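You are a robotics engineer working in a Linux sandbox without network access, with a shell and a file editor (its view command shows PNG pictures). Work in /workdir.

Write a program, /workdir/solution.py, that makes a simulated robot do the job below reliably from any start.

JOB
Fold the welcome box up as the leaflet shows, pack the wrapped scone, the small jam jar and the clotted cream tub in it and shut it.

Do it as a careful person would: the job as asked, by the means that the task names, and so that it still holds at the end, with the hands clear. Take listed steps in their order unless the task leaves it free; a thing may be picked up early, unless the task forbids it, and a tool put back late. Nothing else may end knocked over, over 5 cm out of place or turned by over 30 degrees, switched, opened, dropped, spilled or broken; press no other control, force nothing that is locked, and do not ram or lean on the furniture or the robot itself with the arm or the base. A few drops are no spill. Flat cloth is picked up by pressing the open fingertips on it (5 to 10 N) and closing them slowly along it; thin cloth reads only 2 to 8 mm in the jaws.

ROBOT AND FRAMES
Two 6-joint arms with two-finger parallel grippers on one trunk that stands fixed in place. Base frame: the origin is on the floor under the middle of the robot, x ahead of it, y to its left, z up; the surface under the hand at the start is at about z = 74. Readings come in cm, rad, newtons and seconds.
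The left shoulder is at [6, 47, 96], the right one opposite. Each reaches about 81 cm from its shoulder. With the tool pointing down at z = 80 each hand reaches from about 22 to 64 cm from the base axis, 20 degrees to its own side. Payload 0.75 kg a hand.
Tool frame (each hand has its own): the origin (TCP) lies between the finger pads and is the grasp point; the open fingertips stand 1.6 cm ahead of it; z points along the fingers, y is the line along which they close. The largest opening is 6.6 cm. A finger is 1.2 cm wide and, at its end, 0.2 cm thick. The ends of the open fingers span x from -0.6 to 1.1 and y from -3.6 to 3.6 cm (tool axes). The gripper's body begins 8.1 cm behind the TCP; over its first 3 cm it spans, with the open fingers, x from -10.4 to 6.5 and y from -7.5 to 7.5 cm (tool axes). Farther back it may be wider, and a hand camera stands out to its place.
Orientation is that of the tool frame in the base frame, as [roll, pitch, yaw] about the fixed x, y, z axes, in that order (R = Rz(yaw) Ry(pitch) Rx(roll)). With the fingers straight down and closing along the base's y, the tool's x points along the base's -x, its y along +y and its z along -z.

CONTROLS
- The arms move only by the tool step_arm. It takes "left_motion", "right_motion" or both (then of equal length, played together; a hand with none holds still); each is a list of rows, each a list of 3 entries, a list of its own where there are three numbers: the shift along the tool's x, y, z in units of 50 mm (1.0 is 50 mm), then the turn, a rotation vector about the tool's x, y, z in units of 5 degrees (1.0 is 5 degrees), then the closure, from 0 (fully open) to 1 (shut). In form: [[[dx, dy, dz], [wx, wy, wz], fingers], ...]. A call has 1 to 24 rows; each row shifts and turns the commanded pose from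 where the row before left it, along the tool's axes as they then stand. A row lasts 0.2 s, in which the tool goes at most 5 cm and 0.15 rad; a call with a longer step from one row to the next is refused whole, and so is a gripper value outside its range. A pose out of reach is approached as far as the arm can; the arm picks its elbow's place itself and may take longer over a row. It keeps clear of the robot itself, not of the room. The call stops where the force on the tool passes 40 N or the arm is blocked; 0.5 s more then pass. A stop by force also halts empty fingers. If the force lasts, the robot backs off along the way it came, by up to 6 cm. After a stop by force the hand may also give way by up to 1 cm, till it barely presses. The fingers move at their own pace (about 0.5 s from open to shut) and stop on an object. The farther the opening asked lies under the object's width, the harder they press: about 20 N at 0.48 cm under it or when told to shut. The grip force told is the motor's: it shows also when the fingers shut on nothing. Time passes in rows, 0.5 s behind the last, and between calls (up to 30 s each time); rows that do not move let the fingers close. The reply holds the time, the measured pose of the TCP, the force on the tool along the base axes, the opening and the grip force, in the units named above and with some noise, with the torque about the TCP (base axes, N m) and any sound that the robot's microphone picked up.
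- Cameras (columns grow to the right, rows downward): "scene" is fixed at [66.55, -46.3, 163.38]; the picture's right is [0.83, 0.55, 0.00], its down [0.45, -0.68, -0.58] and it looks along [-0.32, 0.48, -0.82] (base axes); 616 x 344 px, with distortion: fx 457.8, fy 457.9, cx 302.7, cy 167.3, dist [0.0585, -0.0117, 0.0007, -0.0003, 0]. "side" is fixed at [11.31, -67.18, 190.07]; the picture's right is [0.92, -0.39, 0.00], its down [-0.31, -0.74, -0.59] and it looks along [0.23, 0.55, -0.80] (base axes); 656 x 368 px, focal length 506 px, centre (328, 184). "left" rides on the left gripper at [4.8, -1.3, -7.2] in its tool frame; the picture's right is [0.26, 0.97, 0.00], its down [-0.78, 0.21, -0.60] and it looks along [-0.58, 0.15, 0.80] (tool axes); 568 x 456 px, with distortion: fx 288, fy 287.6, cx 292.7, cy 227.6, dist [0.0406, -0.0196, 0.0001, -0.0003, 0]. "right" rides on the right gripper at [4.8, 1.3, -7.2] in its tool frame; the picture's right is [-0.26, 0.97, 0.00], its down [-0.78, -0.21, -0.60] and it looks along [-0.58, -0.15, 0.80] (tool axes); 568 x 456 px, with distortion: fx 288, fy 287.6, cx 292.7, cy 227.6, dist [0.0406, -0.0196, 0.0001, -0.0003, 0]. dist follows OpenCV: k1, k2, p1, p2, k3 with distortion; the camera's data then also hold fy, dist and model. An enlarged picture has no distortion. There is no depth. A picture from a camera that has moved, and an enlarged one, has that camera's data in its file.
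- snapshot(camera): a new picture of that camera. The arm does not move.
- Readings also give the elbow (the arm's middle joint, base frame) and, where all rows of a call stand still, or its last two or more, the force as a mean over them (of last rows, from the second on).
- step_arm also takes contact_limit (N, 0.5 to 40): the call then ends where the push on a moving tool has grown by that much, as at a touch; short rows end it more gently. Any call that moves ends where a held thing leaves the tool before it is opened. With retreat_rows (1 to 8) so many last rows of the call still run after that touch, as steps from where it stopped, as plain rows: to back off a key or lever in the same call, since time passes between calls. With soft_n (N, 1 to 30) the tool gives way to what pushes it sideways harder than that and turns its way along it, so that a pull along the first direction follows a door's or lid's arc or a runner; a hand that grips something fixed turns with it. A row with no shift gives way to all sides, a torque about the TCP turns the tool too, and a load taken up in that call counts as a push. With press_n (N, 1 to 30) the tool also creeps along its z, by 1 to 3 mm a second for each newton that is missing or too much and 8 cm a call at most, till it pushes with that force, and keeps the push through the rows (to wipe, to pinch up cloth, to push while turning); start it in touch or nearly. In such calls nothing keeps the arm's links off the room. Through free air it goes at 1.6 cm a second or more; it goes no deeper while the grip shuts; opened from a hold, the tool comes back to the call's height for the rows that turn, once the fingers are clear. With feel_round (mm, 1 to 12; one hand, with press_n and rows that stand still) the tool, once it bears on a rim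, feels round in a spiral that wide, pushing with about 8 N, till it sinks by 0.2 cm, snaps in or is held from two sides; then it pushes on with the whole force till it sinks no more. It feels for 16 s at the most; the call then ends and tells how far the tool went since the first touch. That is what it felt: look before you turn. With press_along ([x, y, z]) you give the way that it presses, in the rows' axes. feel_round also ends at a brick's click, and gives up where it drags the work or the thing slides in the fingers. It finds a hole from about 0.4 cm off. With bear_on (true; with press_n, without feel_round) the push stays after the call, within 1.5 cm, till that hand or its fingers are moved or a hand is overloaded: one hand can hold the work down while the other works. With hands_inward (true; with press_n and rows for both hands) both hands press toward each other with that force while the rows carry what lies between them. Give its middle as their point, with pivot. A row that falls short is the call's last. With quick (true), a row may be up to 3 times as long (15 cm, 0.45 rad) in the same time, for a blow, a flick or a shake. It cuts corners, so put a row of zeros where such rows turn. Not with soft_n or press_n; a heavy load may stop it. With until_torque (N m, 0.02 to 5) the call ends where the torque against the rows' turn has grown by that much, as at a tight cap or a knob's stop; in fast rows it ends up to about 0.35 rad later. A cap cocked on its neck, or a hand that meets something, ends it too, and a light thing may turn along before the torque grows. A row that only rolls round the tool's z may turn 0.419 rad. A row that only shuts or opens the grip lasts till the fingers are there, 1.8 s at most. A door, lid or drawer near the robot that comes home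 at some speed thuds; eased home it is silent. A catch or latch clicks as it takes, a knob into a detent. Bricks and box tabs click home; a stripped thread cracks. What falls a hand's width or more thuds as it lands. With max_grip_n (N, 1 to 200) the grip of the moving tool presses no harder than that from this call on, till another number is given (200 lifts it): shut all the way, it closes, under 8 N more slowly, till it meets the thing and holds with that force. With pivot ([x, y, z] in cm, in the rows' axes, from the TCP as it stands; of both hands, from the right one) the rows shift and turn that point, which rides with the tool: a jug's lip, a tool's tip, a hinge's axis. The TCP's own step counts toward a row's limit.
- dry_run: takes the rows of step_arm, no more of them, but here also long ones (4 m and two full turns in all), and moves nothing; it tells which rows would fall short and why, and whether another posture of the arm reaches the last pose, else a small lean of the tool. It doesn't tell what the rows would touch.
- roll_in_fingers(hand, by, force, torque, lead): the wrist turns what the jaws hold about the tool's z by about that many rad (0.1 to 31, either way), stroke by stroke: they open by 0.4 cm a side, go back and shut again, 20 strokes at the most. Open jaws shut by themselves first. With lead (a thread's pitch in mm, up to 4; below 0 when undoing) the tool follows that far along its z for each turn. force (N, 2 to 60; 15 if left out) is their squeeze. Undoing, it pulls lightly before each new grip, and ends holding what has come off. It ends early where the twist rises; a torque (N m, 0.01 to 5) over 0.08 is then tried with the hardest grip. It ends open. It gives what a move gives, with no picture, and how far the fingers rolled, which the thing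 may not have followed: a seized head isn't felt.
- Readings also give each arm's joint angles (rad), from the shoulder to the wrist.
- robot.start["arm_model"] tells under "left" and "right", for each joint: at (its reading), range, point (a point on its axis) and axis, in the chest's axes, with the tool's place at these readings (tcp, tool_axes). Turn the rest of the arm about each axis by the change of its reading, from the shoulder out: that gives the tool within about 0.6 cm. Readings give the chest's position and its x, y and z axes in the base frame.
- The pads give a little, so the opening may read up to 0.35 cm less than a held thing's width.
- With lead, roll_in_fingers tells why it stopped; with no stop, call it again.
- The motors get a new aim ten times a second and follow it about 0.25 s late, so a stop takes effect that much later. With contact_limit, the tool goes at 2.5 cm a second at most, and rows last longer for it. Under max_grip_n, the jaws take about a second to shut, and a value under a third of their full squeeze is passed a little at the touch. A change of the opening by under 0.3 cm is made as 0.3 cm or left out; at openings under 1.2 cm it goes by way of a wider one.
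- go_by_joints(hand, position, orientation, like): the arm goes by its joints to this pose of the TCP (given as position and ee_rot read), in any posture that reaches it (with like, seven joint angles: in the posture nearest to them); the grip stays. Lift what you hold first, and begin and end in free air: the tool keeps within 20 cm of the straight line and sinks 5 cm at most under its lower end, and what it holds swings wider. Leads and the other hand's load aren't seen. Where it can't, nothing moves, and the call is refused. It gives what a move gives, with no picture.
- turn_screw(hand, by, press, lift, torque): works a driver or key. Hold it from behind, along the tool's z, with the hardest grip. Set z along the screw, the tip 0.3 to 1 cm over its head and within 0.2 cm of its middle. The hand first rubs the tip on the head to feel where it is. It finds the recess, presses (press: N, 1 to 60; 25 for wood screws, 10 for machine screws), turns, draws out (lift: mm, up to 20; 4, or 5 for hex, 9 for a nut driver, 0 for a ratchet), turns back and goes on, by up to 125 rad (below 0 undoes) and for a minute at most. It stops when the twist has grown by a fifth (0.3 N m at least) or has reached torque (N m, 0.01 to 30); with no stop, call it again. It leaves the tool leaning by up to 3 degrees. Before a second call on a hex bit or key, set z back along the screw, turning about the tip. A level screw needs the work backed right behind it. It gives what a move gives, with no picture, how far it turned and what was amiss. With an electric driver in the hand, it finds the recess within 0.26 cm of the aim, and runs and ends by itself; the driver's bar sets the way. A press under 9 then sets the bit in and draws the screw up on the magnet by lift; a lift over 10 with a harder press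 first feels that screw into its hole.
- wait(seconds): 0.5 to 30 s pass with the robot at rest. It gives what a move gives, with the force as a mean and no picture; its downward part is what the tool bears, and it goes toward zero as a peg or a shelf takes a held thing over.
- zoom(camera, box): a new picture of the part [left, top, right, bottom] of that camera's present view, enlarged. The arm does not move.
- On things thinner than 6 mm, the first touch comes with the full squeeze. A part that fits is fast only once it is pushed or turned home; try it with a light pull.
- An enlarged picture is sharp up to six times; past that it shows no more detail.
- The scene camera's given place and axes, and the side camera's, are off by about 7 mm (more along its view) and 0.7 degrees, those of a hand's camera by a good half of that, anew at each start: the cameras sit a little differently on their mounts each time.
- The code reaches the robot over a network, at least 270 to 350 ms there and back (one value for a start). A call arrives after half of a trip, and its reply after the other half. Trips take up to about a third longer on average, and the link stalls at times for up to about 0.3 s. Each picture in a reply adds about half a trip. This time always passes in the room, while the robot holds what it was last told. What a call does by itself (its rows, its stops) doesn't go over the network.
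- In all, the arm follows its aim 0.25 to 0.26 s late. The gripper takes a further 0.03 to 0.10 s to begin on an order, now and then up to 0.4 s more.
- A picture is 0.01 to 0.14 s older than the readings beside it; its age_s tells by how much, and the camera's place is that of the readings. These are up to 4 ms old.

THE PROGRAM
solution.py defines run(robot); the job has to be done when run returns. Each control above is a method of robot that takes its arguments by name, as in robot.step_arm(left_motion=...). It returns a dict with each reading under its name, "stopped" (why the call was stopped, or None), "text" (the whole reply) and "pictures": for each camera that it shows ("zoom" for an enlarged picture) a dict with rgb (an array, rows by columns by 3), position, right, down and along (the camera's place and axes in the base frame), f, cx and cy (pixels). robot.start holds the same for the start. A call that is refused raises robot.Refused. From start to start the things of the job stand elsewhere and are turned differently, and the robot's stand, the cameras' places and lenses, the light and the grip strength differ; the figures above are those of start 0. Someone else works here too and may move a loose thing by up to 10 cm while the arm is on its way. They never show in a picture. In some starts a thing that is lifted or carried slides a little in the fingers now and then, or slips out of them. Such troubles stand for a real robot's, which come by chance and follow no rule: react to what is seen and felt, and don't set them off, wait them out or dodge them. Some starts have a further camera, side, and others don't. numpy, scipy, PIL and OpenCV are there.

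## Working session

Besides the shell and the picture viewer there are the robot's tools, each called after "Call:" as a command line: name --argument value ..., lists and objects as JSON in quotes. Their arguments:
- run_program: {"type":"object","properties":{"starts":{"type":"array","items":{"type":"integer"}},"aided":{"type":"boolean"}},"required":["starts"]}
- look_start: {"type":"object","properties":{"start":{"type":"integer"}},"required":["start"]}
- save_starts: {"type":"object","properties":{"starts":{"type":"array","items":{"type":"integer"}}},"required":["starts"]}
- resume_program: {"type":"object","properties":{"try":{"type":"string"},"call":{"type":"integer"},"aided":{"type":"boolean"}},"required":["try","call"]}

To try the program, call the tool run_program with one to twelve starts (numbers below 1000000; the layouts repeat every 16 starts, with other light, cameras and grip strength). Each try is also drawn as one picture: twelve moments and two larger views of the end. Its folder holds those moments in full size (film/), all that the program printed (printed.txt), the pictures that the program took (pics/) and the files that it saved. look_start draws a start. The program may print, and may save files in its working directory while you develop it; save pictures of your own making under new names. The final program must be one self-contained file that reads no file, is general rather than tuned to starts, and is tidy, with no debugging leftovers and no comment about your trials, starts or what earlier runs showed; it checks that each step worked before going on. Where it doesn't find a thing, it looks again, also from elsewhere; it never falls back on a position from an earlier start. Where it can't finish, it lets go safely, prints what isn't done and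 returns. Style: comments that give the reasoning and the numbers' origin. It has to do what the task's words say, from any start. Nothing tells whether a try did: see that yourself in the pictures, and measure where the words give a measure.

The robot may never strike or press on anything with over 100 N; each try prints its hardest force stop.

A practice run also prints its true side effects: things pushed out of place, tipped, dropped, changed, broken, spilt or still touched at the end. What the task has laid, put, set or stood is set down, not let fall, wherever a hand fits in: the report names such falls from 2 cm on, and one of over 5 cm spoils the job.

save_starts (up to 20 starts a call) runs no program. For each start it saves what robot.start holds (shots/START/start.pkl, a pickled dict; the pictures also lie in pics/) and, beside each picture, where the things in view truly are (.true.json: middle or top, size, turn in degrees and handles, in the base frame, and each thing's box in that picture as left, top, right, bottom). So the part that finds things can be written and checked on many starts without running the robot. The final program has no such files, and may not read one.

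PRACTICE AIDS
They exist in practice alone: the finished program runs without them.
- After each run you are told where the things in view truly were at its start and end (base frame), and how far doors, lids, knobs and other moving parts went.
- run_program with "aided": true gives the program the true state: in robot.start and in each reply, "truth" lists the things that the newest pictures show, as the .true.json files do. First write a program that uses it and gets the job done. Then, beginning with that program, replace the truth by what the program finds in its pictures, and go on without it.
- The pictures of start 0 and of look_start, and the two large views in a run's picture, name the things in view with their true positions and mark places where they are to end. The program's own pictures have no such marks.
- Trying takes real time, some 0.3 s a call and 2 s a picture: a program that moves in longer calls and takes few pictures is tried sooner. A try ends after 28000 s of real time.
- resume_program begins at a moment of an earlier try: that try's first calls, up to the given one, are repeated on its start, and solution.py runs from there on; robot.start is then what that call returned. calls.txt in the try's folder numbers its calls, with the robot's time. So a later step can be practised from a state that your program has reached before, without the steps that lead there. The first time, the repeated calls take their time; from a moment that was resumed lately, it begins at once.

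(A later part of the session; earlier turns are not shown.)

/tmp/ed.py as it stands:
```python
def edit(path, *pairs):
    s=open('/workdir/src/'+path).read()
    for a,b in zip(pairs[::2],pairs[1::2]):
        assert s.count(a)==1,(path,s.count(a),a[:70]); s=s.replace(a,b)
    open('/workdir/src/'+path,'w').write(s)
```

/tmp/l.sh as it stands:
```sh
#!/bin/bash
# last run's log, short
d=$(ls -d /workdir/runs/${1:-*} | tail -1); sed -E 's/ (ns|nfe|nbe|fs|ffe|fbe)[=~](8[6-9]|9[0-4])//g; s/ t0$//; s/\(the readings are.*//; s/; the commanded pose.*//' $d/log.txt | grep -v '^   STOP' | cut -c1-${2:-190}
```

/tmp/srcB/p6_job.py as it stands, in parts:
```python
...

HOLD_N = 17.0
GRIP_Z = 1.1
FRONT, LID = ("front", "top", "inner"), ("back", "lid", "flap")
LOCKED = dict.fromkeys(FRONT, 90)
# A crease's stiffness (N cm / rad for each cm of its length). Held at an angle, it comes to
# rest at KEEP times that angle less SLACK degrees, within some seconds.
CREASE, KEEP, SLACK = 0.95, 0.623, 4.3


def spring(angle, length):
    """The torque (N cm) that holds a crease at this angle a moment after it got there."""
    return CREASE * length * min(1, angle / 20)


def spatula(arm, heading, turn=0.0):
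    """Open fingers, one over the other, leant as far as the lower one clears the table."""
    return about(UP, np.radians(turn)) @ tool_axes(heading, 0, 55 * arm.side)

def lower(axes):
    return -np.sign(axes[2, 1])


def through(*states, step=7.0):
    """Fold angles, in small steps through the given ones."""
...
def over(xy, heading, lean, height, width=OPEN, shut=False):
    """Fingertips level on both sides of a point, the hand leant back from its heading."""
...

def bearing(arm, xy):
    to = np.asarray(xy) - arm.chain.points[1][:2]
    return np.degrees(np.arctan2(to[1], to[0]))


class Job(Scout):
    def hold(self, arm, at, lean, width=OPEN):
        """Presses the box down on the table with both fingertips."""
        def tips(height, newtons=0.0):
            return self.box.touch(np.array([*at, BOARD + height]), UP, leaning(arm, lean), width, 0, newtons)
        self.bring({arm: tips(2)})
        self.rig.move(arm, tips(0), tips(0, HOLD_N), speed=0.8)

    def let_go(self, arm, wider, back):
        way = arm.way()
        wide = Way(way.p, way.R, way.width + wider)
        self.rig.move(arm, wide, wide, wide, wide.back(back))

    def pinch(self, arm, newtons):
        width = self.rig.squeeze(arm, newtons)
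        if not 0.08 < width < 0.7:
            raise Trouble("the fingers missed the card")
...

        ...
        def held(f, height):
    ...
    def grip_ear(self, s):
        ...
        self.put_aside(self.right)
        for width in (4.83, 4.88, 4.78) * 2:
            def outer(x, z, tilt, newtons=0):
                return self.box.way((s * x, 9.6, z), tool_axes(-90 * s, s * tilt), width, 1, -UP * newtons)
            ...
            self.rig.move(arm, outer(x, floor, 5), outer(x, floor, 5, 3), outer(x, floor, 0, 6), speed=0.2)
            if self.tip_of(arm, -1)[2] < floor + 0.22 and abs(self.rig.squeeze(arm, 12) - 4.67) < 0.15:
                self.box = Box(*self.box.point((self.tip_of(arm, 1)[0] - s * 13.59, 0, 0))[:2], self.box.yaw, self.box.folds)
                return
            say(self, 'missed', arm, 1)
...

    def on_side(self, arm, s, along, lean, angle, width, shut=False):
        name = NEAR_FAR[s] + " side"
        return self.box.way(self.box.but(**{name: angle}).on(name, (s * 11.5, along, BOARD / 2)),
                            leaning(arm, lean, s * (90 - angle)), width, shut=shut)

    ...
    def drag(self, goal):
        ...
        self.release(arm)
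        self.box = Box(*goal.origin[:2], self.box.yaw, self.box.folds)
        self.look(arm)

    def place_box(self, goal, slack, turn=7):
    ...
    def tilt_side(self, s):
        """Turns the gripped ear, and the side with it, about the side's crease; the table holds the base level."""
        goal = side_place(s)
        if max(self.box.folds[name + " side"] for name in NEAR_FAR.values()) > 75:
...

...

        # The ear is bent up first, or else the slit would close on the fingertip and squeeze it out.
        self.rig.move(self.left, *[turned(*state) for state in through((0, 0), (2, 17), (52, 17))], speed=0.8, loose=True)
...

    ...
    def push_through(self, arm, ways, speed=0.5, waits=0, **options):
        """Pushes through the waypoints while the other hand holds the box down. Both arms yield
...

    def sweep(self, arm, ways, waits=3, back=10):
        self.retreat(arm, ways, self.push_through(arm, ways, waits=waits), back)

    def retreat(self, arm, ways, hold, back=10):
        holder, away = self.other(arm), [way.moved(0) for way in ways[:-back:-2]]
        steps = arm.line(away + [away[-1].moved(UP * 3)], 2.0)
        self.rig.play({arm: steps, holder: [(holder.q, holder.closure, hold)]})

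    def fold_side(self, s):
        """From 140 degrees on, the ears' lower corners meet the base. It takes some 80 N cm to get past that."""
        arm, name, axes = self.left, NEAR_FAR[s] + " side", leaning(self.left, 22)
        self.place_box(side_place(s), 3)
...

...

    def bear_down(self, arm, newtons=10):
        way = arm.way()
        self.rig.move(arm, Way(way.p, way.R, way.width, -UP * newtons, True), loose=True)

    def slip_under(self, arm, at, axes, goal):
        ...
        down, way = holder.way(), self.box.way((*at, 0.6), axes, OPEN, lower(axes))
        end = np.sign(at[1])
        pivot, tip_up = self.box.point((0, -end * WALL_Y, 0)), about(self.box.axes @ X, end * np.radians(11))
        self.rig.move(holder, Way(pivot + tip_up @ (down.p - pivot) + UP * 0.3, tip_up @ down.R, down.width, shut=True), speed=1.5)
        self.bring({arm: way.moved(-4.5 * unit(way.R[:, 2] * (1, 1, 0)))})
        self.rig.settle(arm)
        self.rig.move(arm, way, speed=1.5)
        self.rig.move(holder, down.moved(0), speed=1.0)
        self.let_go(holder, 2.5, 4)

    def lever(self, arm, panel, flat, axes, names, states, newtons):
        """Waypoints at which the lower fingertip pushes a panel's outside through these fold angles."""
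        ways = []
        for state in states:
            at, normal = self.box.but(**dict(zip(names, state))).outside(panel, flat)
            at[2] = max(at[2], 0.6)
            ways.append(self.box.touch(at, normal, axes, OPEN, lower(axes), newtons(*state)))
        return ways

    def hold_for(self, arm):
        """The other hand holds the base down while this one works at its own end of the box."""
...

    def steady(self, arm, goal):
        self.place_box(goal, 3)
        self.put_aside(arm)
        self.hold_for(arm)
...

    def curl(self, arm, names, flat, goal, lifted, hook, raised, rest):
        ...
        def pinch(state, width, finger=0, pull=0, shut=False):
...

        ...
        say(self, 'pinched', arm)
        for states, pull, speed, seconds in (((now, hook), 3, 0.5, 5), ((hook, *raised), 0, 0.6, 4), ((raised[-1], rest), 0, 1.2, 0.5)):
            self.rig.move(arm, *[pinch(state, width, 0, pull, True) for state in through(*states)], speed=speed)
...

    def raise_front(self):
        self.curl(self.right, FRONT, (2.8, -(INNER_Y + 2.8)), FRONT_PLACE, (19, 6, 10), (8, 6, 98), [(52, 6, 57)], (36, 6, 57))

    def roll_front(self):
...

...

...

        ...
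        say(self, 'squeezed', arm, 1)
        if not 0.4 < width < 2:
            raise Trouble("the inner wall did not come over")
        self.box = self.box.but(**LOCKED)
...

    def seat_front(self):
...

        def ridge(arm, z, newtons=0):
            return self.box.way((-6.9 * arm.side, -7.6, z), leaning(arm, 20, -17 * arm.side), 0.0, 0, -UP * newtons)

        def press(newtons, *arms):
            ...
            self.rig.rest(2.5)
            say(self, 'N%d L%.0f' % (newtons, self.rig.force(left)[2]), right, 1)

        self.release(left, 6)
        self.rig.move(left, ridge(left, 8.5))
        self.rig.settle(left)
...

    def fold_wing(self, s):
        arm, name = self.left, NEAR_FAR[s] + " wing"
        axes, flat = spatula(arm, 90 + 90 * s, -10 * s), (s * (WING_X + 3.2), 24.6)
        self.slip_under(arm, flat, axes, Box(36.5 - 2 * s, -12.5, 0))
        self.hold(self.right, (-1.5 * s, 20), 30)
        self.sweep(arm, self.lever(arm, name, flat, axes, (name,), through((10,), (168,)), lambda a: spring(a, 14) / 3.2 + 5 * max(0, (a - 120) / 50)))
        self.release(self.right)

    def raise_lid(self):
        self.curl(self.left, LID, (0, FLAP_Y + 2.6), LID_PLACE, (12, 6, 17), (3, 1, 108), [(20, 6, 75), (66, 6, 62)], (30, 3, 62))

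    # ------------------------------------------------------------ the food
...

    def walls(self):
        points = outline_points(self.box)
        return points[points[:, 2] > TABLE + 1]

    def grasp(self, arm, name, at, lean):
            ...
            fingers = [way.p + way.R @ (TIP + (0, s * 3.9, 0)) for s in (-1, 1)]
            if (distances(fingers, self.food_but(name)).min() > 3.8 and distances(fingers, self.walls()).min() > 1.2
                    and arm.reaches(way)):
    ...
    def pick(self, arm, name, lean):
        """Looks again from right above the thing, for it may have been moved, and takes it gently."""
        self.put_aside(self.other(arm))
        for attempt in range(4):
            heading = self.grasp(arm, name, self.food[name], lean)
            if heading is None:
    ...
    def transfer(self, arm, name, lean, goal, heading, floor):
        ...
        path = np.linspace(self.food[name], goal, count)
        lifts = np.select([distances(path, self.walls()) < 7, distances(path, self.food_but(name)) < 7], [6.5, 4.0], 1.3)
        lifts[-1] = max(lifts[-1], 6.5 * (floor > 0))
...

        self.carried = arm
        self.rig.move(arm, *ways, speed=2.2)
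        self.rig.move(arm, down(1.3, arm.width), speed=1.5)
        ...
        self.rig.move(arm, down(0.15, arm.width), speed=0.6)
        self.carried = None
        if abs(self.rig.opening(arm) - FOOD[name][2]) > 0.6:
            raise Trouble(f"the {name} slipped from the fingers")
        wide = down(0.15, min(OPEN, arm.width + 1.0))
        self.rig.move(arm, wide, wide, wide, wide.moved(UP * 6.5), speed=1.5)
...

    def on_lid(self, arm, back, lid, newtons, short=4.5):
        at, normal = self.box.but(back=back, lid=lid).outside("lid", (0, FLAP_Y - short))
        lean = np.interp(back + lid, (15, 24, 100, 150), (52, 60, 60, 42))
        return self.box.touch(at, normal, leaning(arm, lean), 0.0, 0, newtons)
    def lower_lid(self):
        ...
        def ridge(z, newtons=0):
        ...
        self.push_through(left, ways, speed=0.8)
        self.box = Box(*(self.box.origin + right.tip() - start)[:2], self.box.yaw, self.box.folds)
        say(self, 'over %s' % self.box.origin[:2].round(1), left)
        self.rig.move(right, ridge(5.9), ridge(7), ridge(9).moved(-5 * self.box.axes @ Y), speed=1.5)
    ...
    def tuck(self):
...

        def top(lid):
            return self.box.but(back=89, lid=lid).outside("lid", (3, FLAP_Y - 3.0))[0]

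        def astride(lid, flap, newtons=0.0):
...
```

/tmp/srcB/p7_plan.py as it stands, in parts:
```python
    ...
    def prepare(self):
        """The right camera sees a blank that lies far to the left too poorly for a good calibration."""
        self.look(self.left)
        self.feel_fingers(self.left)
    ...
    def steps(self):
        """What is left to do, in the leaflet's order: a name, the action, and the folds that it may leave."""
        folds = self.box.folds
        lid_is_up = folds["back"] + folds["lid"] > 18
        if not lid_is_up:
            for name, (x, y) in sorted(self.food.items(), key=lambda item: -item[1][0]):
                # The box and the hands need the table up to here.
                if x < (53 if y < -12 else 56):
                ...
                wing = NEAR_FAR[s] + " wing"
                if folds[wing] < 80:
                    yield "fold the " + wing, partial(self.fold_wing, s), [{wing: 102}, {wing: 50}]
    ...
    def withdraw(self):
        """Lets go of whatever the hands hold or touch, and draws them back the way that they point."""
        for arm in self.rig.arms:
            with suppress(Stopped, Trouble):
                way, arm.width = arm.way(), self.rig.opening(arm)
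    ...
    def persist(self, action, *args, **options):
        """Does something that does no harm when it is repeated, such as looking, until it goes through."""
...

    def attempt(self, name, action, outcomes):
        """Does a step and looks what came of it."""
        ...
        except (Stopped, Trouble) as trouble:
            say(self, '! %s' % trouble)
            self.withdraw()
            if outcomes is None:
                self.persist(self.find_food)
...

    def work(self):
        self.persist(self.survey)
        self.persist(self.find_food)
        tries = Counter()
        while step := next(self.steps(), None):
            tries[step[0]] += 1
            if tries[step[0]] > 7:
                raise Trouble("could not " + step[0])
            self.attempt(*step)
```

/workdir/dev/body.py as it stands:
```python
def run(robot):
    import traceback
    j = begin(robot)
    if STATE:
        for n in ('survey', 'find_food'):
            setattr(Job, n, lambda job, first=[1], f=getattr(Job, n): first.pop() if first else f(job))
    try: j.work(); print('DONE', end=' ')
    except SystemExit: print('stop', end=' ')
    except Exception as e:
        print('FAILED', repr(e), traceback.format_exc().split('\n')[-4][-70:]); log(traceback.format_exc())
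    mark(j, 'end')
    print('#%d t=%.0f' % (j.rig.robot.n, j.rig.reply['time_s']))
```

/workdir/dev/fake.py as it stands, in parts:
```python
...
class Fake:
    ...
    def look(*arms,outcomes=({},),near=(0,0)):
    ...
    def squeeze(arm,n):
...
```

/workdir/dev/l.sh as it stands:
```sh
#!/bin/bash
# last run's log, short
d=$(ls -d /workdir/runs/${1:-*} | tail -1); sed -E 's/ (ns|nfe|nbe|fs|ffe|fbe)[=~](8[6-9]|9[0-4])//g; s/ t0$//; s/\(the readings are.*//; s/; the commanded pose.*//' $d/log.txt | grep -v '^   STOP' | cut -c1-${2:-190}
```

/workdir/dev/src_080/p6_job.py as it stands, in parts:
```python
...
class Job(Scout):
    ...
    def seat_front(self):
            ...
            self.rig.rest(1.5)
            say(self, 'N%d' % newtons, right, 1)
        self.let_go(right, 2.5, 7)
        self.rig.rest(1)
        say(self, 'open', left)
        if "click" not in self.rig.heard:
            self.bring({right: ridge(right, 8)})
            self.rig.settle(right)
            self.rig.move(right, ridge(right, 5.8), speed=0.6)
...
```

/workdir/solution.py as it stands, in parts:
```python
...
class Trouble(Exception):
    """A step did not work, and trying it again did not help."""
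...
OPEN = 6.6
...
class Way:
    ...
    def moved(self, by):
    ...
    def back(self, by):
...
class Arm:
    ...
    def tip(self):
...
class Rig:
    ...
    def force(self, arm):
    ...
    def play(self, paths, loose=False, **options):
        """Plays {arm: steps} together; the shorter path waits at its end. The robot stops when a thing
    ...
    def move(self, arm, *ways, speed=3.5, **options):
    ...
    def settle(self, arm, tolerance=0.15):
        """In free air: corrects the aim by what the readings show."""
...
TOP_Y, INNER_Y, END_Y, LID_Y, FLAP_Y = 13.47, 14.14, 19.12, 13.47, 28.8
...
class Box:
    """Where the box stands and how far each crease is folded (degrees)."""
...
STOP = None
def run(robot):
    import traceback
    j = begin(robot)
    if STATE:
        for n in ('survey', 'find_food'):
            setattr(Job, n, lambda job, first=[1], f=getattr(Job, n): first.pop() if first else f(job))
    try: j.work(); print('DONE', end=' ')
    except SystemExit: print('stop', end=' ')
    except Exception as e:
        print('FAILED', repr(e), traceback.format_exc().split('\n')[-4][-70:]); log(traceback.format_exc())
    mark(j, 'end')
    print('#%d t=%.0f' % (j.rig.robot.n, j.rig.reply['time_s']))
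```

```bash
cd /workdir; cat > /tmp/e2.py <<'E'
exec(open('/tmp/ed.py').read())
edit('p6_job.py',
'''HOLD_N = 17.0
GRIP_Z = 1.1
''','''# Places on the box are in its frame and follow from its sizes. s is -1 for the near side and 1 for
# the far one, e is -1 for the front and 1 for the back. Leans keep the gripper's body, 15 cm wide,
# clear of the table, the walls and the other hand.
HOLD_N = 17.0    # holds the box against a crease's push, and with friction still reads under the stop at 40 N
GRIP_Z = 1.1     # the fingertips' height on the food, which is about 3 cm tall
EAR_WIDTH = 4.67
''',
'''# A crease's stiffness (N cm / rad for each cm of its length). Held at an angle, it comes to
# rest at KEEP times that angle less SLACK degrees, within some seconds.
CREASE, KEEP, SLACK = 0.95, 0.623, 4.3


def spring(angle, length):
    """The torque (N cm) that holds a crease at this angle a moment after it got there."""
    return CREASE * length * min(1, angle / 20)
''','''

def spring(angle, length):
    """The torque (N cm) that folds a crease: beyond 20 degrees this card yields at 0.95 N cm for each cm.
    Held for some seconds, it keeps 0.62 times the angle less 4 degrees, so a right angle takes about 150."""
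    return 0.95 * length * min(1, angle / 20)
''',
'''def lower(axes):
''','''def lower(axes):
    """Which finger is the lower one."""
''',
'''def bearing(arm, xy):
''','''def bearing(arm, xy):
    """The direction from the arm's shoulder to a place."""
''',
'''class Job(Scout):
''','''class Job(Scout):
    """Folds, packs and shuts the box."""

    def __init__(self, robot):
        super().__init__(robot)
        self.carrying = None    # the arm that has food in its fingers
        self.prepared = False

''',
'''    def let_go(self, arm, wider, back):
''','''    def let_go(self, arm, wider, back):
        """Opens the fingers by so much, gives them three rows' time for it, and draws them back."""
''',
'''    def pinch(self, arm, newtons):
''','''    def pinch(self, arm, newtons):
        """Shuts the fingers on one thickness of card."""
''',
'''        for width in (4.83, 4.88, 4.78) * 2:
''','''        # The gauge is the ear's width and half the slit's, give or take the fingers' play.
        for width in (4.83, 4.88, 4.78) * 2:
''',
'''            if self.tip_of(arm, -1)[2] < floor + 0.22 and abs(self.rig.squeeze(arm, 12) - 4.67) < 0.15:
                self.box = Box(*self.box.point((self.tip_of(arm, 1)[0] - s * 13.59, 0, 0))[:2], self.box.yaw, self.box.folds)
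''','''            if self.tip_of(arm, -1)[2] < floor + 0.22 and abs(self.rig.squeeze(arm, 12) - EAR_WIDTH) < 0.15:
                self.box = self.box.moved(self.box.axes @ X * (self.tip_of(arm, 1)[0] - s * 13.59))
''',
'''    def on_side(self, arm, s, along, lean, angle, width, shut=False):
''','''    def on_side(self, arm, s, along, lean, angle, width, shut=False):
        """A waypoint with the fingers astride a side that is folded by this angle."""
''',
'''        self.box = Box(*goal.origin[:2], self.box.yaw, self.box.folds)
        self.look(arm)
''','''        self.box = self.box.moved(goal.origin - self.box.origin)
        self.look(arm)
''',
'''        """Turns the gripped ear, and the side with it, about the side's crease; the table holds the base level."""
''','''        """No finger gets under a flat side. So its ear is gripped and turned about the side's crease, while
        the table holds the base level. That leaves the side at about 25 degrees."""
''',
'''        # The ear is bent up first, or else''','''        # The ear is bent up first, or else''',
'''    def sweep(self, arm, ways, waits=3, back=10):
        self.retreat(arm, ways, self.push_through(arm, ways, waits=waits), back)

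    def retreat(self, arm, ways, hold, back=10):
''','''    def sweep(self, arm, ways, waits=3, back=10):
        """Folds a panel, holds it there while the crease sets, and lets it come back."""
        self.retreat(arm, ways, self.push_through(arm, ways, waits=waits), back)

    def retreat(self, arm, ways, hold, back=10):
        """Goes back along the last waypoints, so that the panel does not spring past the finger."""
''',
'''        """From 140 degrees on, the ears' lower corners meet the base. It takes some 80 N cm to get past that."""
''','''        """From 140 degrees on, the ears' lower corners meet the base and have to bend outward. That takes
        some 80 N cm, so the push is raised in steps until the fingertip's place shows that the side has given."""
''',
'''    def bear_down(self, arm, newtons=10):
''','''    def bear_down(self, arm, newtons=10):
        """Presses the gripped box on the table."""
''',
'''        end = np.sign(at[1])
''','''        # Tipped by 11 degrees, the end that is 17 cm or more from the pivot lifts by over 3 cm.
        end = np.sign(at[1])
''',
'''    def steady(self, arm, goal):
''','''    def steady(self, arm, goal):
        """Has the box in its place, held down and seen, before this hand works at its end."""
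''',
'''        for states, pull, speed, seconds in (''','''        # A pull along the row keeps the other creases straight while the hook is bent.
        for states, pull, speed, seconds in (''',
'''        if not 0.4 < width < 2:
''','''        # The two walls side by side are 0.9 cm thick, a single one 0.3.
        if not 0.4 < width < 2:
''',
'''        def ridge(arm, z, newtons=0):
''','''        def ridge(arm, z, newtons=0):
            """Shut fingertips on the wall's top, which is 5.7 cm high, near its end on the arm's side."""
''',
'''            say(self, 'N%d L%.0f' % (newtons, self.rig.force(left)[2]), right, 1)

        self.release(left, 6)
''','''            say(self, 'N%d' % newtons, right, 1)

        # Once the left hand lets go, the box follows the right one's spring.
        start = right.tip()
        self.release(left, 6)
        self.box = self.box.moved(right.tip() - start)
''',
'''    def fold_wing(self, s):
''','''    def fold_wing(self, s):
        """Creases a wing while the lid lies flat and can be held. It has to stay past the upright to enter the box."""
''',
'''        self.sweep(arm, self.lever(arm, name, flat, axes, (name,), through((10,), (168,)), lambda a: spring(a, 14) / 3.2 + 5 * max(0, (a - 120) / 50)))
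''','''        self.sweep(arm, self.lever(name, flat, axes, through((10,), (168,))))
''',
'''    def lever(self, arm, panel, flat, axes, names, states, newtons):
        """Waypoints at which the lower fingertip pushes a panel's outside through these fold angles."""
        ways = []
        for state in states:
            at, normal = self.box.but(**dict(zip(names, state))).outside(panel, flat)
            at[2] = max(at[2], 0.6)
            ways.append(self.box.touch(at, normal, axes, OPEN, lower(axes), newtons(*state)))
        return ways

''','',
'''        self.sweep(arm, self.lever(name, flat, axes, through((10,), (168,))))
''','''        ways = []
        for angle, in through((10,), (168,)):
            at, normal = self.box.but(**{name: angle}).outside(name, flat)
            at[2] = max(at[2], 0.6)
            # The crease is 14 cm long and pushed 3.2 cm from it; near the end the wing also bears on the lid.
            ways.append(self.box.touch(at, normal, axes, OPEN, lower(axes), spring(angle, 14) / 3.2 + max(0, angle - 120) / 10))
        self.sweep(arm, ways)
''',
'''    def raise_lid(self):
''','''    def raise_lid(self):
        """The flap is creased to 60 degrees only: the lid has no latch, and what spring the flap has left holds it shut."""
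''',
'''    def raise_front(self):
''','''    def raise_front(self):
        """Leaves the front slanting up, with the inner wall as a hook that the fingers can take in."""
''',
'''    def walls(self):
''','''    def walls(self):
        """The points of the box's outline that stand up."""
''',
'''            if (distances(fingers, self.food_but''','''            # The largest thing is 2.8 cm in radius, and a finger needs another centimetre.
            if (distances(fingers, self.food_but''',
'''        """Looks again from right above the thing, for it may have been moved, and takes it gently."""
        self.put_aside(self.other(arm))
        for attempt in range(4):
''','''        """Looks again from right above the thing, for it may have been moved, and takes it gently."""
        self.put_aside(self.other(arm))
        for _ in range(4):
''',
'''        self.rig.settle(arm)
        self.rig.move(arm, over(at, heading, lean, GRIP_Z), speed=1.0)
''','''        self.rig.settle(arm)
        # A finger must not come down on it, so there is a last look just before.
        if spot(self.scan(arm), name, at, 0.8)[0] < 0.35:
            raise Trouble(f"the {name} was moved")
        self.rig.move(arm, over(at, heading, lean, GRIP_Z), speed=1.0)
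''',
'''        lifts = np.select(''','''        # The walls are 5.7 cm high and the food 3.2 cm.
        lifts = np.select(''',
'''        self.carried = arm
''','''        self.carrying = arm
''',
'''        self.carried = None
        if abs''','''        self.carrying = None
        if abs''',
'''    def on_lid(self, arm, back, lid, newtons, short=4.5):
        at, normal = self.box.but(back=back, lid=lid).outside("lid", (0, FLAP_Y - short))
''','''    def on_lid(self, arm, back, lid, newtons):
        """Shut fingertips on the lid's outside, 4.5 cm from its edge, the hand turning along with it."""
        at, normal = self.box.but(back=back, lid=lid).outside("lid", (0, FLAP_Y - 4.5))
''',
'''        self.box = Box(*(self.box.origin + right.tip() - start)[:2], self.box.yaw, self.box.folds)
''','''        self.box = self.box.moved(right.tip() - start)
''',
'''        def top(lid):
''','''        def top(lid):
            """A point on the lid, 3 cm from its edge."""
''')
s=open('/workdir/src/p7_plan.py').read()
s=s.replace('''    carried = None
    prepared = False

''','').replace('self.carried','self.carrying').replace('(Stopped, Trouble)','Trouble').replace('suppressTrouble','suppress(Trouble)')
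open('/workdir/src/p7_plan.py','w').write(s)
edit('p7_plan.py',
'''        """The right camera sees a blank that lies far to the left too poorly for a good calibration."""
''','''        """Finishes the calibration. The right camera sees a blank that lies far to the left too poorly,
        so such a blank is first brought to the middle."""
''',
'''        """What is left to do, in the leaflet's order: a name, the action, and the folds that it may leave."""
''','''        """What is left to do, in the leaflet's order: a name, the action, and the folds that it may leave,
        first if it works and last if it does not. Each threshold is the least fold that the next step can go on from."""
''',
'folds[wing] < 80','folds[wing] < 86',
'''    def attempt(self, name, action, outcomes):''','''    def attempt(self, name, action, outcomes):''',
'''            say(self, '! %s' % trouble)
''','''            say(self, '! %s' % trouble)
            print(f"Trying to {name}: {trouble}")
''',
'''        """Lets go of whatever the hands hold or touch, and draws them back the way that they point."""
''','''        """Sets food down, lets go of whatever the hands hold or touch, and draws them back the way that they point."""
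''',
'''    def work(self):
        self.persist(self.survey)
        self.persist(self.find_food)
        tries = Counter()
''','''    def work(self):
        self.persist(self.survey)
        self.persist(self.find_food)
        tries = Counter()
''',
'''                raise Trouble("could not " + step[0])
''','''                raise Trouble("no try to " + step[0] + " worked")
''')
open('/workdir/src/p9_run.py','w').write('''

def run(robot):
    job = Job(robot)
    try:
        job.work()
        print("The box is folded, packed and shut.")
    except Trouble as trouble:
        job.withdraw()
        print(f"Gave up: {trouble}. Not done: {', '.join(name for name, _, _ in job.steps())}.")
    with suppress(Trouble):
        job.put_aside(*job.rig.arms)
''')
edit('p7_plan.py','''            for name, (x, y) in sorted(self.food.items(), key=lambda item: -item[1][0]):
''','''            found = [(name, at) for name, at in self.food.items() if at is not None]
            for name, (x, y) in sorted(found, key=lambda item: -item[1][0]):
''')
E
python3 /tmp/e2.py; cat > dev/final.py <<'E'
import glob,re
s=''.join(open(f).read() for f in sorted(glob.glob('/workdir/src/p[1-9]*.py')))
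s=''.join(l for l in s.splitlines(True) if not re.match(r'\s*(say|note)\(self',l))
compile(s,'solution.py','exec'); open('/workdir/solution.py','w').write(s); print(len(s.splitlines()),'lines; longest',max(map(len,s.splitlines())))
E
python3 dev/final.py; python3 -m pyflakes solution.py 2>&1 | head; python3 dev/fake.py final | grep -v "gap" | tail -32; awk 'length>135{print FILENAME": "FNR": "length}' solution.py
```

```text
1859 lines; longest 138
python3.13: No module named pyflakes
move the jar out of the way       10 calls  20 s
move the scone out of the way     10 calls  18 s
calibrate the arms                33 calls  83 s
lift the near side                21 calls  58 s
fold the near side                27 calls  68 s
lift the far side                 30 calls  77 s
fold the far side                 27 calls  67 s
fold the far front ear            27 calls  66 s
fold the far back ear             25 calls  62 s
fold the near back ear            26 calls  64 s
fold the near front ear           26 calls  64 s
raise the front                   35 calls  90 s
lock the front                    36 calls  85 s
fold the near wing                35 calls  73 s
fold the far wing                 35 calls  81 s
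fold the flap and raise the lid   35 calls  98 s
pack the scone                    10 calls  24 s
pack the jar                      10 calls  23 s
pack the tub                      10 calls  21 s
shut the box                      36 calls  96 s
done (43, 17.2, 16) 504 1239
done (46.8, 7.2, 12) 499 1228
done (28.7, 6.4, -5) 502 1237
done (31, 6, 10) 391 959
done (37, -5, 0) 230 568
done (37, 3, 0) 89 238
solution.py: 139: 138
solution.py: 1304: 136
solution.py: 1393: 137
solution.py: 1471: 136
```

```bash
cd /workdir; cp solution.py dev/final_090.py; STOP='calibrate' python3 dev/build.py dev/body.py
```

```text
(no output)
```

Call:
run_program --starts '[12,110,131,117]' --aided true

```text
start 12: the program ran to its end; ended at 135 s after 76 calls; force stops 0; side effects: none; picture: runs/092_start12/film.png
truly, at the start (base frame, cm): welcome box middle [38.6, 21.2, 74.1], turned 4.0 degrees; wrapped scone middle [41.2, -9.7, 75.5], turned 165.0 degrees; welcome box inside top [38.6, 21.4, 74.3], turned 4.0 degrees; small jam jar middle [53.9, -17.1, 75.6], turned -145.0 degrees; clotted cream tub middle [28.3, -16.8, 75.3], turned -138.0 degrees; welcome box front wall middle [39.3, 10.4, 74.1], turned to -0.0 degrees (shut 90.0, open 0.0); welcome box left side middle [27.3, 20.5, 74.1], turned to -0.0 degrees (shut 90.0, open 0.0); welcome box wall top middle [39.5, 7.5, 74.1], turned to -0.0 degrees (shut 90.0, open 0.0); welcome box back wall middle [37.9, 32.1, 74.1], turned to -0.0 degrees (shut 90.0, open 0.0); welcome box left front ear middle [28.0, 9.8, 74.1], turned to -0.0 degrees (shut 90.0, open 0.0); welcome box right side middle [49.9, 22.0, 74.1], turned to -0.0 degrees (shut 90.0, open 0.0); welcome box inner wall middle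 [39.6, 4.5, 74.1], turned to -0.0 degrees (shut 90.0, open 0.0); welcome box right front ear middle [50.5, 11.2, 74.1], turned to -0.0 degrees (shut 90.0, open 0.0); welcome box left back ear middle [26.6, 31.3, 74.1], turned to 0.0 degrees (shut 90.0, open 0.0); welcome box right back ear middle [49.2, 32.7, 74.1], turned to 0.0 degrees (shut 90.0, open 0.0); welcome box lid middle [37.2, 42.3, 74.1], turned to 0.0 degrees (shut 90.0, open 0.0)
truly, at the end (base frame, cm): welcome box middle [38.6, 21.2, 74.1], turned 4.0 degrees; wrapped scone middle [54.3, -24.8, 75.5], turned 143.0 degrees; welcome box inside top [38.6, 21.4, 74.3], turned 4.0 degrees; small jam jar middle [53.9, -17.1, 75.6], turned -145.0 degrees; clotted cream tub middle [61.7, -24.6, 75.3], turned -170.0 degrees; welcome box back wall middle [37.9, 32.1, 74.1], turned to -0.0 degrees (shut 90.0, open 0.0); welcome box left back ear middle [26.6, 31.3, 74.1], turned to 0.0 degrees (shut 90.0, open 0.0); welcome box lid middle [37.2, 42.3, 74.1], turned to 0.0 degrees (shut 90.0, open 0.0); welcome box right back ear middle [49.2, 32.7, 74.1], turned to 0.0 degrees (shut 90.0, open 0.0); welcome box left lid wing middle [27.0, 42.0, 74.1], turned to 0.0 degrees (shut 90.0, open 0.0); welcome box left side middle [27.3, 20.5, 74.1], turned to -0.0 degrees (shut 90.0, open 0.0); welcome box right lid wing middle [47.4, 43.3, 74.1], turned to 0.0 degrees (shut 90.0, open 0.0); welcome box right side middle [49.9, 22.0, 74.1], turned to -0.0 degrees (shut 90.0, open 0.0); welcome box lid flap middle [36.6, 52.2, 74.1], turned to 0.0 degrees (shut 90.0, open 0.0); welcome box front wall middle [39.3, 10.4, 74.1], turned to -0.0 degrees (shut 90.0, open 0.0); welcome box left front ear middle [28.0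, 9.8, 74.1], turned to -0.0 degrees (shut 90.0, open 0.0)
truly, parts that move: welcome box front wall turns from 90 (shut) to 0 (open) degrees: -0 at the start, -0 to -0 on the way, -0 at the end; welcome box left side turns from 90 (shut) to 0 (open) degrees: -0 at the start, -0 to -0 on the way, -0 at the end; welcome box wall top turns from 90 (shut) to 0 (open) degrees: -0 at the start, -0 to -0 on the way, -0 at the end; welcome box back wall turns from 90 (shut) to 0 (open) degrees: -0 at the start, -0 to -0 on the way, -0 at the end; welcome box left front ear turns from 90 (shut) to 0 (open) degrees: -0 at the start, -0 to -0 on the way, -0 at the end; welcome box right side turns from 90 (shut) to 0 (open) degrees: -0 at the start, -0 to -0 on the way, -0 at the end; welcome box inner wall turns from 90 (shut) to 0 (open) degrees: -0 at the start, -0 to -0 on the way, -0 at the end; welcome box right front ear turns from 90 (shut) to 0 (open) degrees: -0 at the start, -0 to -0 on the way, -0 at the end
stop #76 t=135

start 110: the program ran to its end; ended at 186 s after 101 calls; force stops 0; side effects: none; picture: runs/092_start110/film.png
truly, at the start (base frame, cm): welcome box middle [45.4, 21.7, 74.1], turned 17.0 degrees; wrapped scone middle [50.4, -3.2, 75.5], turned 89.0 degrees; welcome box inside top [45.4, 21.9, 74.3], turned 17.0 degrees; small jam jar middle [29.7, 8.1, 75.6], turned 77.0 degrees; clotted cream tub middle [44.1, -12.8, 75.3], turned -24.0 degrees; welcome box left front ear middle [37.7, 8.2, 74.1], turned to -0.0 degrees (shut 90.0, open 0.0); welcome box back wall middle [42.3, 32.1, 74.1], turned to -0.0 degrees (shut 90.0, open 0.0); welcome box right back ear middle [53.2, 35.3, 74.1], turned to 0.0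 degrees (shut 90.0, open 0.0); welcome box lid middle [39.4, 42.0, 74.1], turned to 0.0 degrees (shut 90.0, open 0.0); welcome box right lid wing middle [49.1, 45.2, 74.1], turned to 0.0 degrees (shut 90.0, open 0.0); welcome box right side middle [56.3, 25.0, 74.1], turned to -0.0 degrees (shut 90.0, open 0.0); welcome box inner wall middle [50.3, 5.7, 74.1], turned to -0.0 degrees (shut 90.0, open 0.0); welcome box left back ear middle [31.5, 28.8, 74.1], turned to 0.0 degrees (shut 90.0, open 0.0); welcome box left side middle [34.6, 18.5, 74.1], turned to -0.0 degrees (shut 90.0, open 0.0); welcome box wall top middle [49.4, 8.5, 74.1], turned to -0.0 degrees (shut 90.0, open 0.0); welcome box left lid wing middle [29.5, 39.3, 74.1], turned to 0.0 degrees (shut 90.0, open 0.0)
truly, at the end (base frame, cm): welcome box middle [45.4, 21.7, 74.1], turned 17.0 degrees; wrapped scone middle [54.2, -25.1, 75.5], turned 69.0 degrees; welcome box inside top [45.4, 21.9, 74.3], turned 17.0 degrees; small jam jar middle [61.8, -25.0, 75.6], turned 32.0 degrees; clotted cream tub middle [54.3, -17.6, 75.3], turned -35.0 degrees; welcome box back wall middle [42.3, 32.1, 74.1], turned to -0.0 degrees (shut 90.0, open 0.0); welcome box left back ear middle [31.5, 28.8, 74.1], turned to 0.0 degrees (shut 90.0, open 0.0); welcome box left lid wing middle [29.5, 39.3, 74.1], turned to 0.0 degrees (shut 90.0, open 0.0); welcome box lid middle [39.4, 42.0, 74.1], turned to 0.0 degrees (shut 90.0, open 0.0); welcome box left side middle [34.6, 18.5, 74.1], turned to -0.0 degrees (shut 90.0, open 0.0); welcome box right back ear middle [53.2, 35.3, 74.1], turned to 0.0 degrees (shut 90.0, open 0.0); welcome box right lid wing middle [49.1, 45.2, 74.1], turned to 0.0 degrees (shut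 90.0, open 0.0); welcome box lid flap middle [36.6, 51.4, 74.1], turned to 0.0 degrees (shut 90.0, open 0.0); welcome box inner wall middle [50.3, 5.7, 74.1], turned to -0.0 degrees (shut 90.0, open 0.0); welcome box right side middle [56.3, 25.0, 74.1], turned to -0.0 degrees (shut 90.0, open 0.0); welcome box left front ear middle [37.7, 8.2, 74.1], turned to -0.0 degrees (shut 90.0, open 0.0)
truly, parts that move: welcome box left front ear turns from 90 (shut) to 0 (open) degrees: -0 at the start, -0 to -0 on the way, -0 at the end; welcome box back wall turns from 90 (shut) to 0 (open) degrees: -0 at the start, -0 to -0 on the way, -0 at the end; welcome box right back ear turns from 90 (shut) to 0 (open) degrees: 0 at the start, 0 to 0 on the way, 0 at the end; welcome box lid turns from 90 (shut) to 0 (open) degrees: 0 at the start, 0 to 0 on the way, 0 at the end; welcome box right lid wing turns from 90 (shut) to 0 (open) degrees: 0 at the start, 0 to 0 on the way, 0 at the end; welcome box right side turns from 90 (shut) to 0 (open) degrees: -0 at the start, -0 to -0 on the way, -0 at the end; welcome box inner wall turns from 90 (shut) to 0 (open) degrees: -0 at the start, -0 to -0 on the way, -0 at the end; welcome box left back ear turns from 90 (shut) to 0 (open) degrees: 0 at the start, 0 to 0 on the way, 0 at the end
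stop #101 t=186

start 131: the program ran to its end; ended at 130 s after 72 calls; force stops 0; side effects: none; picture: runs/092_start131/film.png
truly, at the start (base frame, cm): welcome box middle [45.2, 22.0, 74.1], turned 17.0 degrees; wrapped scone middle [57.6, -10.6, 75.5], turned -80.0 degrees; welcome box inside top [45.2, 22.1, 74.3], turned 17.0 degrees; small jam jar middle [47.7, -9.0, 75.6], turned -99.0 degrees; clotted cream tub middle [38.4, -25.6, 75.3], turned 93.0 degrees; welcome box left side middle [34.4, 18.6, 74.1], turned to -0.0 degrees (shut 90.0, open 0.0); welcome box left front ear middle [37.6, 8.3, 74.1], turned to -0.0 degrees (shut 90.0, open 0.0); welcome box left back ear middle [31.2, 28.8, 74.1], turned to 0.0 degrees (shut 90.0, open 0.0); welcome box front wall middle [48.4, 11.6, 74.1], turned to -0.0 degrees (shut 90.0, open 0.0); welcome box wall top middle [49.3, 8.8, 74.1], turned to -0.0 degrees (shut 90.0, open 0.0); welcome box back wall middle [42.0, 32.3, 74.1], turned to -0.0 degrees (shut 90.0, open 0.0); welcome box inner wall middle [50.2, 6.0, 74.1], turned to -0.0 degrees (shut 90.0, open 0.0); welcome box left lid wing middle [29.0, 39.4, 74.1], turned to 0.0 degrees (shut 90.0, open 0.0); welcome box right side middle [56.0, 25.3, 74.1], turned to -0.0 degrees (shut 90.0, open 0.0); welcome box right front ear middle [59.2, 15.1, 74.1], turned to -0.0 degrees (shut 90.0, open 0.0); welcome box lid middle [38.9, 42.1, 74.1], turned to 0.0 degrees (shut 90.0, open 0.0)
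truly, at the end (base frame, cm): welcome box middle [45.2, 22.0, 74.1], turned 17.0 degrees; wrapped scone middle [57.6, -10.6, 75.5], turned -80.0 degrees; welcome box inside top [45.2, 22.1, 74.3], turned 17.0 degrees; small jam jar middle [54.4, -25.0, 75.6], turned -117.0 degrees; clotted cream tub middle [54.5, -17.4, 75.3], turned 91.0 degrees; welcome box inner wall middle [50.2, 6.0, 74.1], turned to -0.0 degrees (shut 90.0, open 0.0); welcome box back wall middle [42.0, 32.3, 74.1], turned to -0.0 degrees (shut 90.0, open 0.0); welcome box left back ear middle [31.2, 28.8, 74.1], turned to 0.0 degrees (shut 90.0, open 0.0); welcome box wall top middle [49.3, 8.8, 74.1], turned to -0.0 degrees (shut 90.0, open 0.0); welcome box left lid wing middle [29.0, 39.4, 74.1], turned to 0.0 degrees (shut 90.0, open 0.0); welcome box lid middle [38.9, 42.1, 74.1], turned to 0.0 degrees (shut 90.0, open 0.0); welcome box left side middle [34.4, 18.6, 74.1], turned to -0.0 degrees (shut 90.0, open 0.0); welcome box front wall middle [48.4, 11.6, 74.1], turned to -0.0 degrees (shut 90.0, open 0.0); welcome box right back ear middle [52.8, 35.6, 74.1], turned to 0.0 degrees (shut 90.0, open 0.0); welcome box left front ear middle [37.6, 8.3, 74.1], turned to -0.0 degrees (shut 90.0, open 0.0); welcome box right lid wing middle [48.6, 45.5, 74.1], turned to 0.0 degrees (shut 90.0, open 0.0)
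truly, parts that move: welcome box left side turns from 90 (shut) to 0 (open) degrees: -0 at the start, -0 to -0 on the way, -0 at the end; welcome box left front ear turns from 90 (shut) to 0 (open) degrees: -0 at the start, -0 to -0 on the way, -0 at the end; welcome box left back ear turns from 90 (shut) to 0 (open) degrees: 0 at the start, 0 to 0 on the way, 0 at the end; welcome box front wall turns from 90 (shut) to 0 (open) degrees: -0 at the start, -0 to -0 on the way, -0 at the end; welcome box wall top turns from 90 (shut) to 0 (open) degrees: -0 at the start, -0 to -0 on the way, -0 at the end; welcome box back wall turns from 90 (shut) to 0 (open) degrees: -0 at the start, -0 to -0 on the way, -0 at the end; welcome box inner wall turns from 90 (shut) to 0 (open) degrees: -0 at the start, -0 to -0 on the way, -0 at the end; welcome box left lid wing turns from 90 (shut) to 0 (open) degrees: 0 at the start, 0 to 0 on the way, 0 at the end
stop #72 t=130

start 117: the program ran to its end; ended at 132 s after 78 calls; force stops 0; side effects: none; picture: runs/092_start117/film.png
truly, at the start (base frame, cm): welcome box middle [44.8, 3.0, 74.1], turned -6.0 degrees; wrapped scone middle [61.6, -16.2, 75.5], turned 135.0 degrees; welcome box inside top [44.8, 3.2, 74.3], turned -6.0 degrees; small jam jar middle [44.7, -21.6, 75.6], turned 63.0 degrees; clotted cream tub middle [38.3, -30.2, 75.3], turned -17.0 degrees; welcome box left side middle [33.6, 4.3, 74.1], turned to -0.0 degrees (shut 90.0, open 0.0); welcome box left back ear middle [34.8, 15.0, 74.1], turned to 0.0 degrees (shut 90.0, open 0.0); welcome box back wall middle [46.0, 13.8, 74.1], turned to -0.0 degrees (shut 90.0, open 0.0); welcome box left front ear middle [32.4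, -6.4, 74.1], turned to -0.0 degrees (shut 90.0, open 0.0); welcome box left lid wing middle [37.0, 25.5, 74.1], turned to 0.0 degrees (shut 90.0, open 0.0); welcome box front wall middle [43.6, -7.7, 74.1], turned to -0.0 degrees (shut 90.0, open 0.0); welcome box lid middle [47.2, 24.0, 74.1], turned to 0.0 degrees (shut 90.0, open 0.0); welcome box wall top middle [43.3, -10.7, 74.1], turned to -0.0 degrees (shut 90.0, open 0.0); welcome box right side middle [56.1, 1.8, 74.1], turned to -0.0 degrees (shut 90.0, open 0.0); welcome box right back ear middle [57.2, 12.5, 74.1], turned to 0.0 degrees (shut 90.0, open 0.0); welcome box inner wall middle [43.0, -13.6, 74.1], turned to -0.0 degrees (shut 90.0, open 0.0)
truly, at the end (base frame, cm): welcome box middle [44.8, 3.0, 74.1], turned -6.0 degrees; wrapped scone middle [61.6, -16.2, 75.5], turned 135.0 degrees; welcome box inside top [44.8, 3.2, 74.3], turned -6.0 degrees; small jam jar middle [54.7, -24.8, 75.6], turned 54.0 degrees; clotted cream tub middle [62.0, -24.8, 75.3], turned -23.0 degrees; welcome box right front ear middle [54.9, -8.9, 74.1], turned to -0.0 degrees (shut 90.0, open 0.0); welcome box inner wall middle [43.0, -13.6, 74.1], turned to -0.0 degrees (shut 90.0, open 0.0); welcome box wall top middle [43.3, -10.7, 74.1], turned to -0.0 degrees (shut 90.0, open 0.0); welcome box front wall middle [43.6, -7.7, 74.1], turned to -0.0 degrees (shut 90.0, open 0.0); welcome box left lid wing middle [37.0, 25.5, 74.1], turned to 0.0 degrees (shut 90.0, open 0.0); welcome box right side middle [56.1, 1.8, 74.1], turned to -0.0 degrees (shut 90.0, open 0.0); welcome box lid flap middle [48.2, 33.8, 74.1], turned to 0.0 degrees (shut 90.0, open 0.0); welcome box lid middle [47.2, 24.0, 74.1], turned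 to 0.0 degrees (shut 90.0, open 0.0); welcome box left back ear middle [34.8, 15.0, 74.1], turned to 0.0 degrees (shut 90.0, open 0.0); welcome box back wall middle [46.0, 13.8, 74.1], turned to -0.0 degrees (shut 90.0, open 0.0); welcome box right lid wing middle [57.4, 23.2, 74.1], turned to 0.0 degrees (shut 90.0, open 0.0)
truly, parts that move: welcome box left side turns from 90 (shut) to 0 (open) degrees: -0 at the start, -0 to -0 on the way, -0 at the end; welcome box left back ear turns from 90 (shut) to 0 (open) degrees: 0 at the start, 0 to 0 on the way, 0 at the end; welcome box back wall turns from 90 (shut) to 0 (open) degrees: -0 at the start, -0 to -0 on the way, -0 at the end; welcome box left front ear turns from 90 (shut) to 0 (open) degrees: -0 at the start, -0 to -0 on the way, -0 at the end; welcome box left lid wing turns from 90 (shut) to 0 (open) degrees: 0 at the start, 0 to 0 on the way, 0 at the end; welcome box front wall turns from 90 (shut) to 0 (open) degrees: -0 at the start, -0 to -0 on the way, -0 at the end; welcome box lid turns from 90 (shut) to 0 (open) degrees: 0 at the start, 0 to 0 on the way, 0 at the end; welcome box wall top turns from 90 (shut) to 0 (open) degrees: -0 at the start, -0 to -0 on the way, -0 at the end
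stop #78 t=132
```

```bash
cd /workdir; for s in 12 110 131 117; do dev/l.sh 092_start$s 170 | grep -v "=>" | tr '\n' ';' | sed 's/  */ /g; s/food {[^}]*}/food/g'; echo; grep food runs/092_start$s/log.txt | tail -1; done
```

```text
 #47 views [11, 9] ; #47 misfits [1.7 1.2 0.9 1.3 0.9 2.4 1.9 0.3 1.7 0.8 0.8 1.6 1.7 1.2 1.1 1.4 0.7 1.; 1.5 2. ] ; #49 food ; #51 food ;[51 t=90] move the scone out of the way; #54 scone 0.99 off [-0.1 0.3] ;[63 t=111] move the tub out of the way; #67 tub 0.92 off [-0.2 0. ] ;[76 t=135] calibrate the arms;
  #51 food {'scone': (0.98, [41.0, -10.1]), 'jar': (0.96, [53.6, -17.5]), 'tub': (0.91, [28.2, -16.8])} 
 #46 views [11, 10] ; #46 misfits [2.1 0.7 0.7 0.6 0.3 1.9 1.2 0.9 0.5 0.7 1.5 1.5 1.1 1.1 1.2 0.2 0.7 0.4; 0.6 1.1 1.3] ; #48 food ; #50 food ; #52 food ; #55 food ; #57 food ; #60 food ;[60 t=113] move the scone out of the way; #63 scone 1.00 off [0. 0.] ;[73 t=136] move the tub out of the way; #77 tub 0.93 off [-0. 0.1] ;[86 t=157] move the jar out of the way; #90 jar 0.91 off [-0.1 0.3] ;[101 t=186] calibrate the arms;
  #60 food {'scone': (1.0, [50.0, -3.2]), 'jar': (0.94, [29.5, 7.9]), 'tub': (0.97, [43.8, -12.8])} 
 #42 views [11, 8] ; #42 misfits [2.2 1.5 0.5 0.7 0.7 1.9 1.6 1.1 0.5 1.4 0.8 1.1 1.2 1.2 0.7 0.7 0.5 1.; 1.9] ; #44 food ; #46 food ;[46 t=85] move the jar out of the way; #49 jar 0.89 off [-0.1 0.1] ;[58 t=107] move the tub out of the way; #62 tub 0.93 off [-0.1 0. ] ;[72 t=130] calibrate the arms;
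  #46 food {'scone': (0.99, [57.1, -10.8]), 'jar': (0.94, [47.4, -9.2]), 'tub': (0.93, [38.3, -25.6])} 
 #48 views [11, 11] ; #48 misfits [0.7 1.2 0.7 0.7 0.8 1. 1. 1.2 1.8 1.2 1.2 1.9 1.5 1.2 1.3 0.5 1. 1.3; 0.6 1.3 1.4 1.1] ; #50 food ; #52 food ;[52 t=90] move the jar out of the way; #55 jar 0.90 off [-0.1 -0. ] ;[64 t=110] move the tub out of the way; #68 tub 0.93 off [-0.2 -0.2] ;[78 t=132] calibrate the arms;
  #52 food {'scone': (0.99, [61.0, -16.5]), 'jar': (0.91, [44.2, -21.7]), 'tub': (0.91, [37.8, -30.0])} 
```

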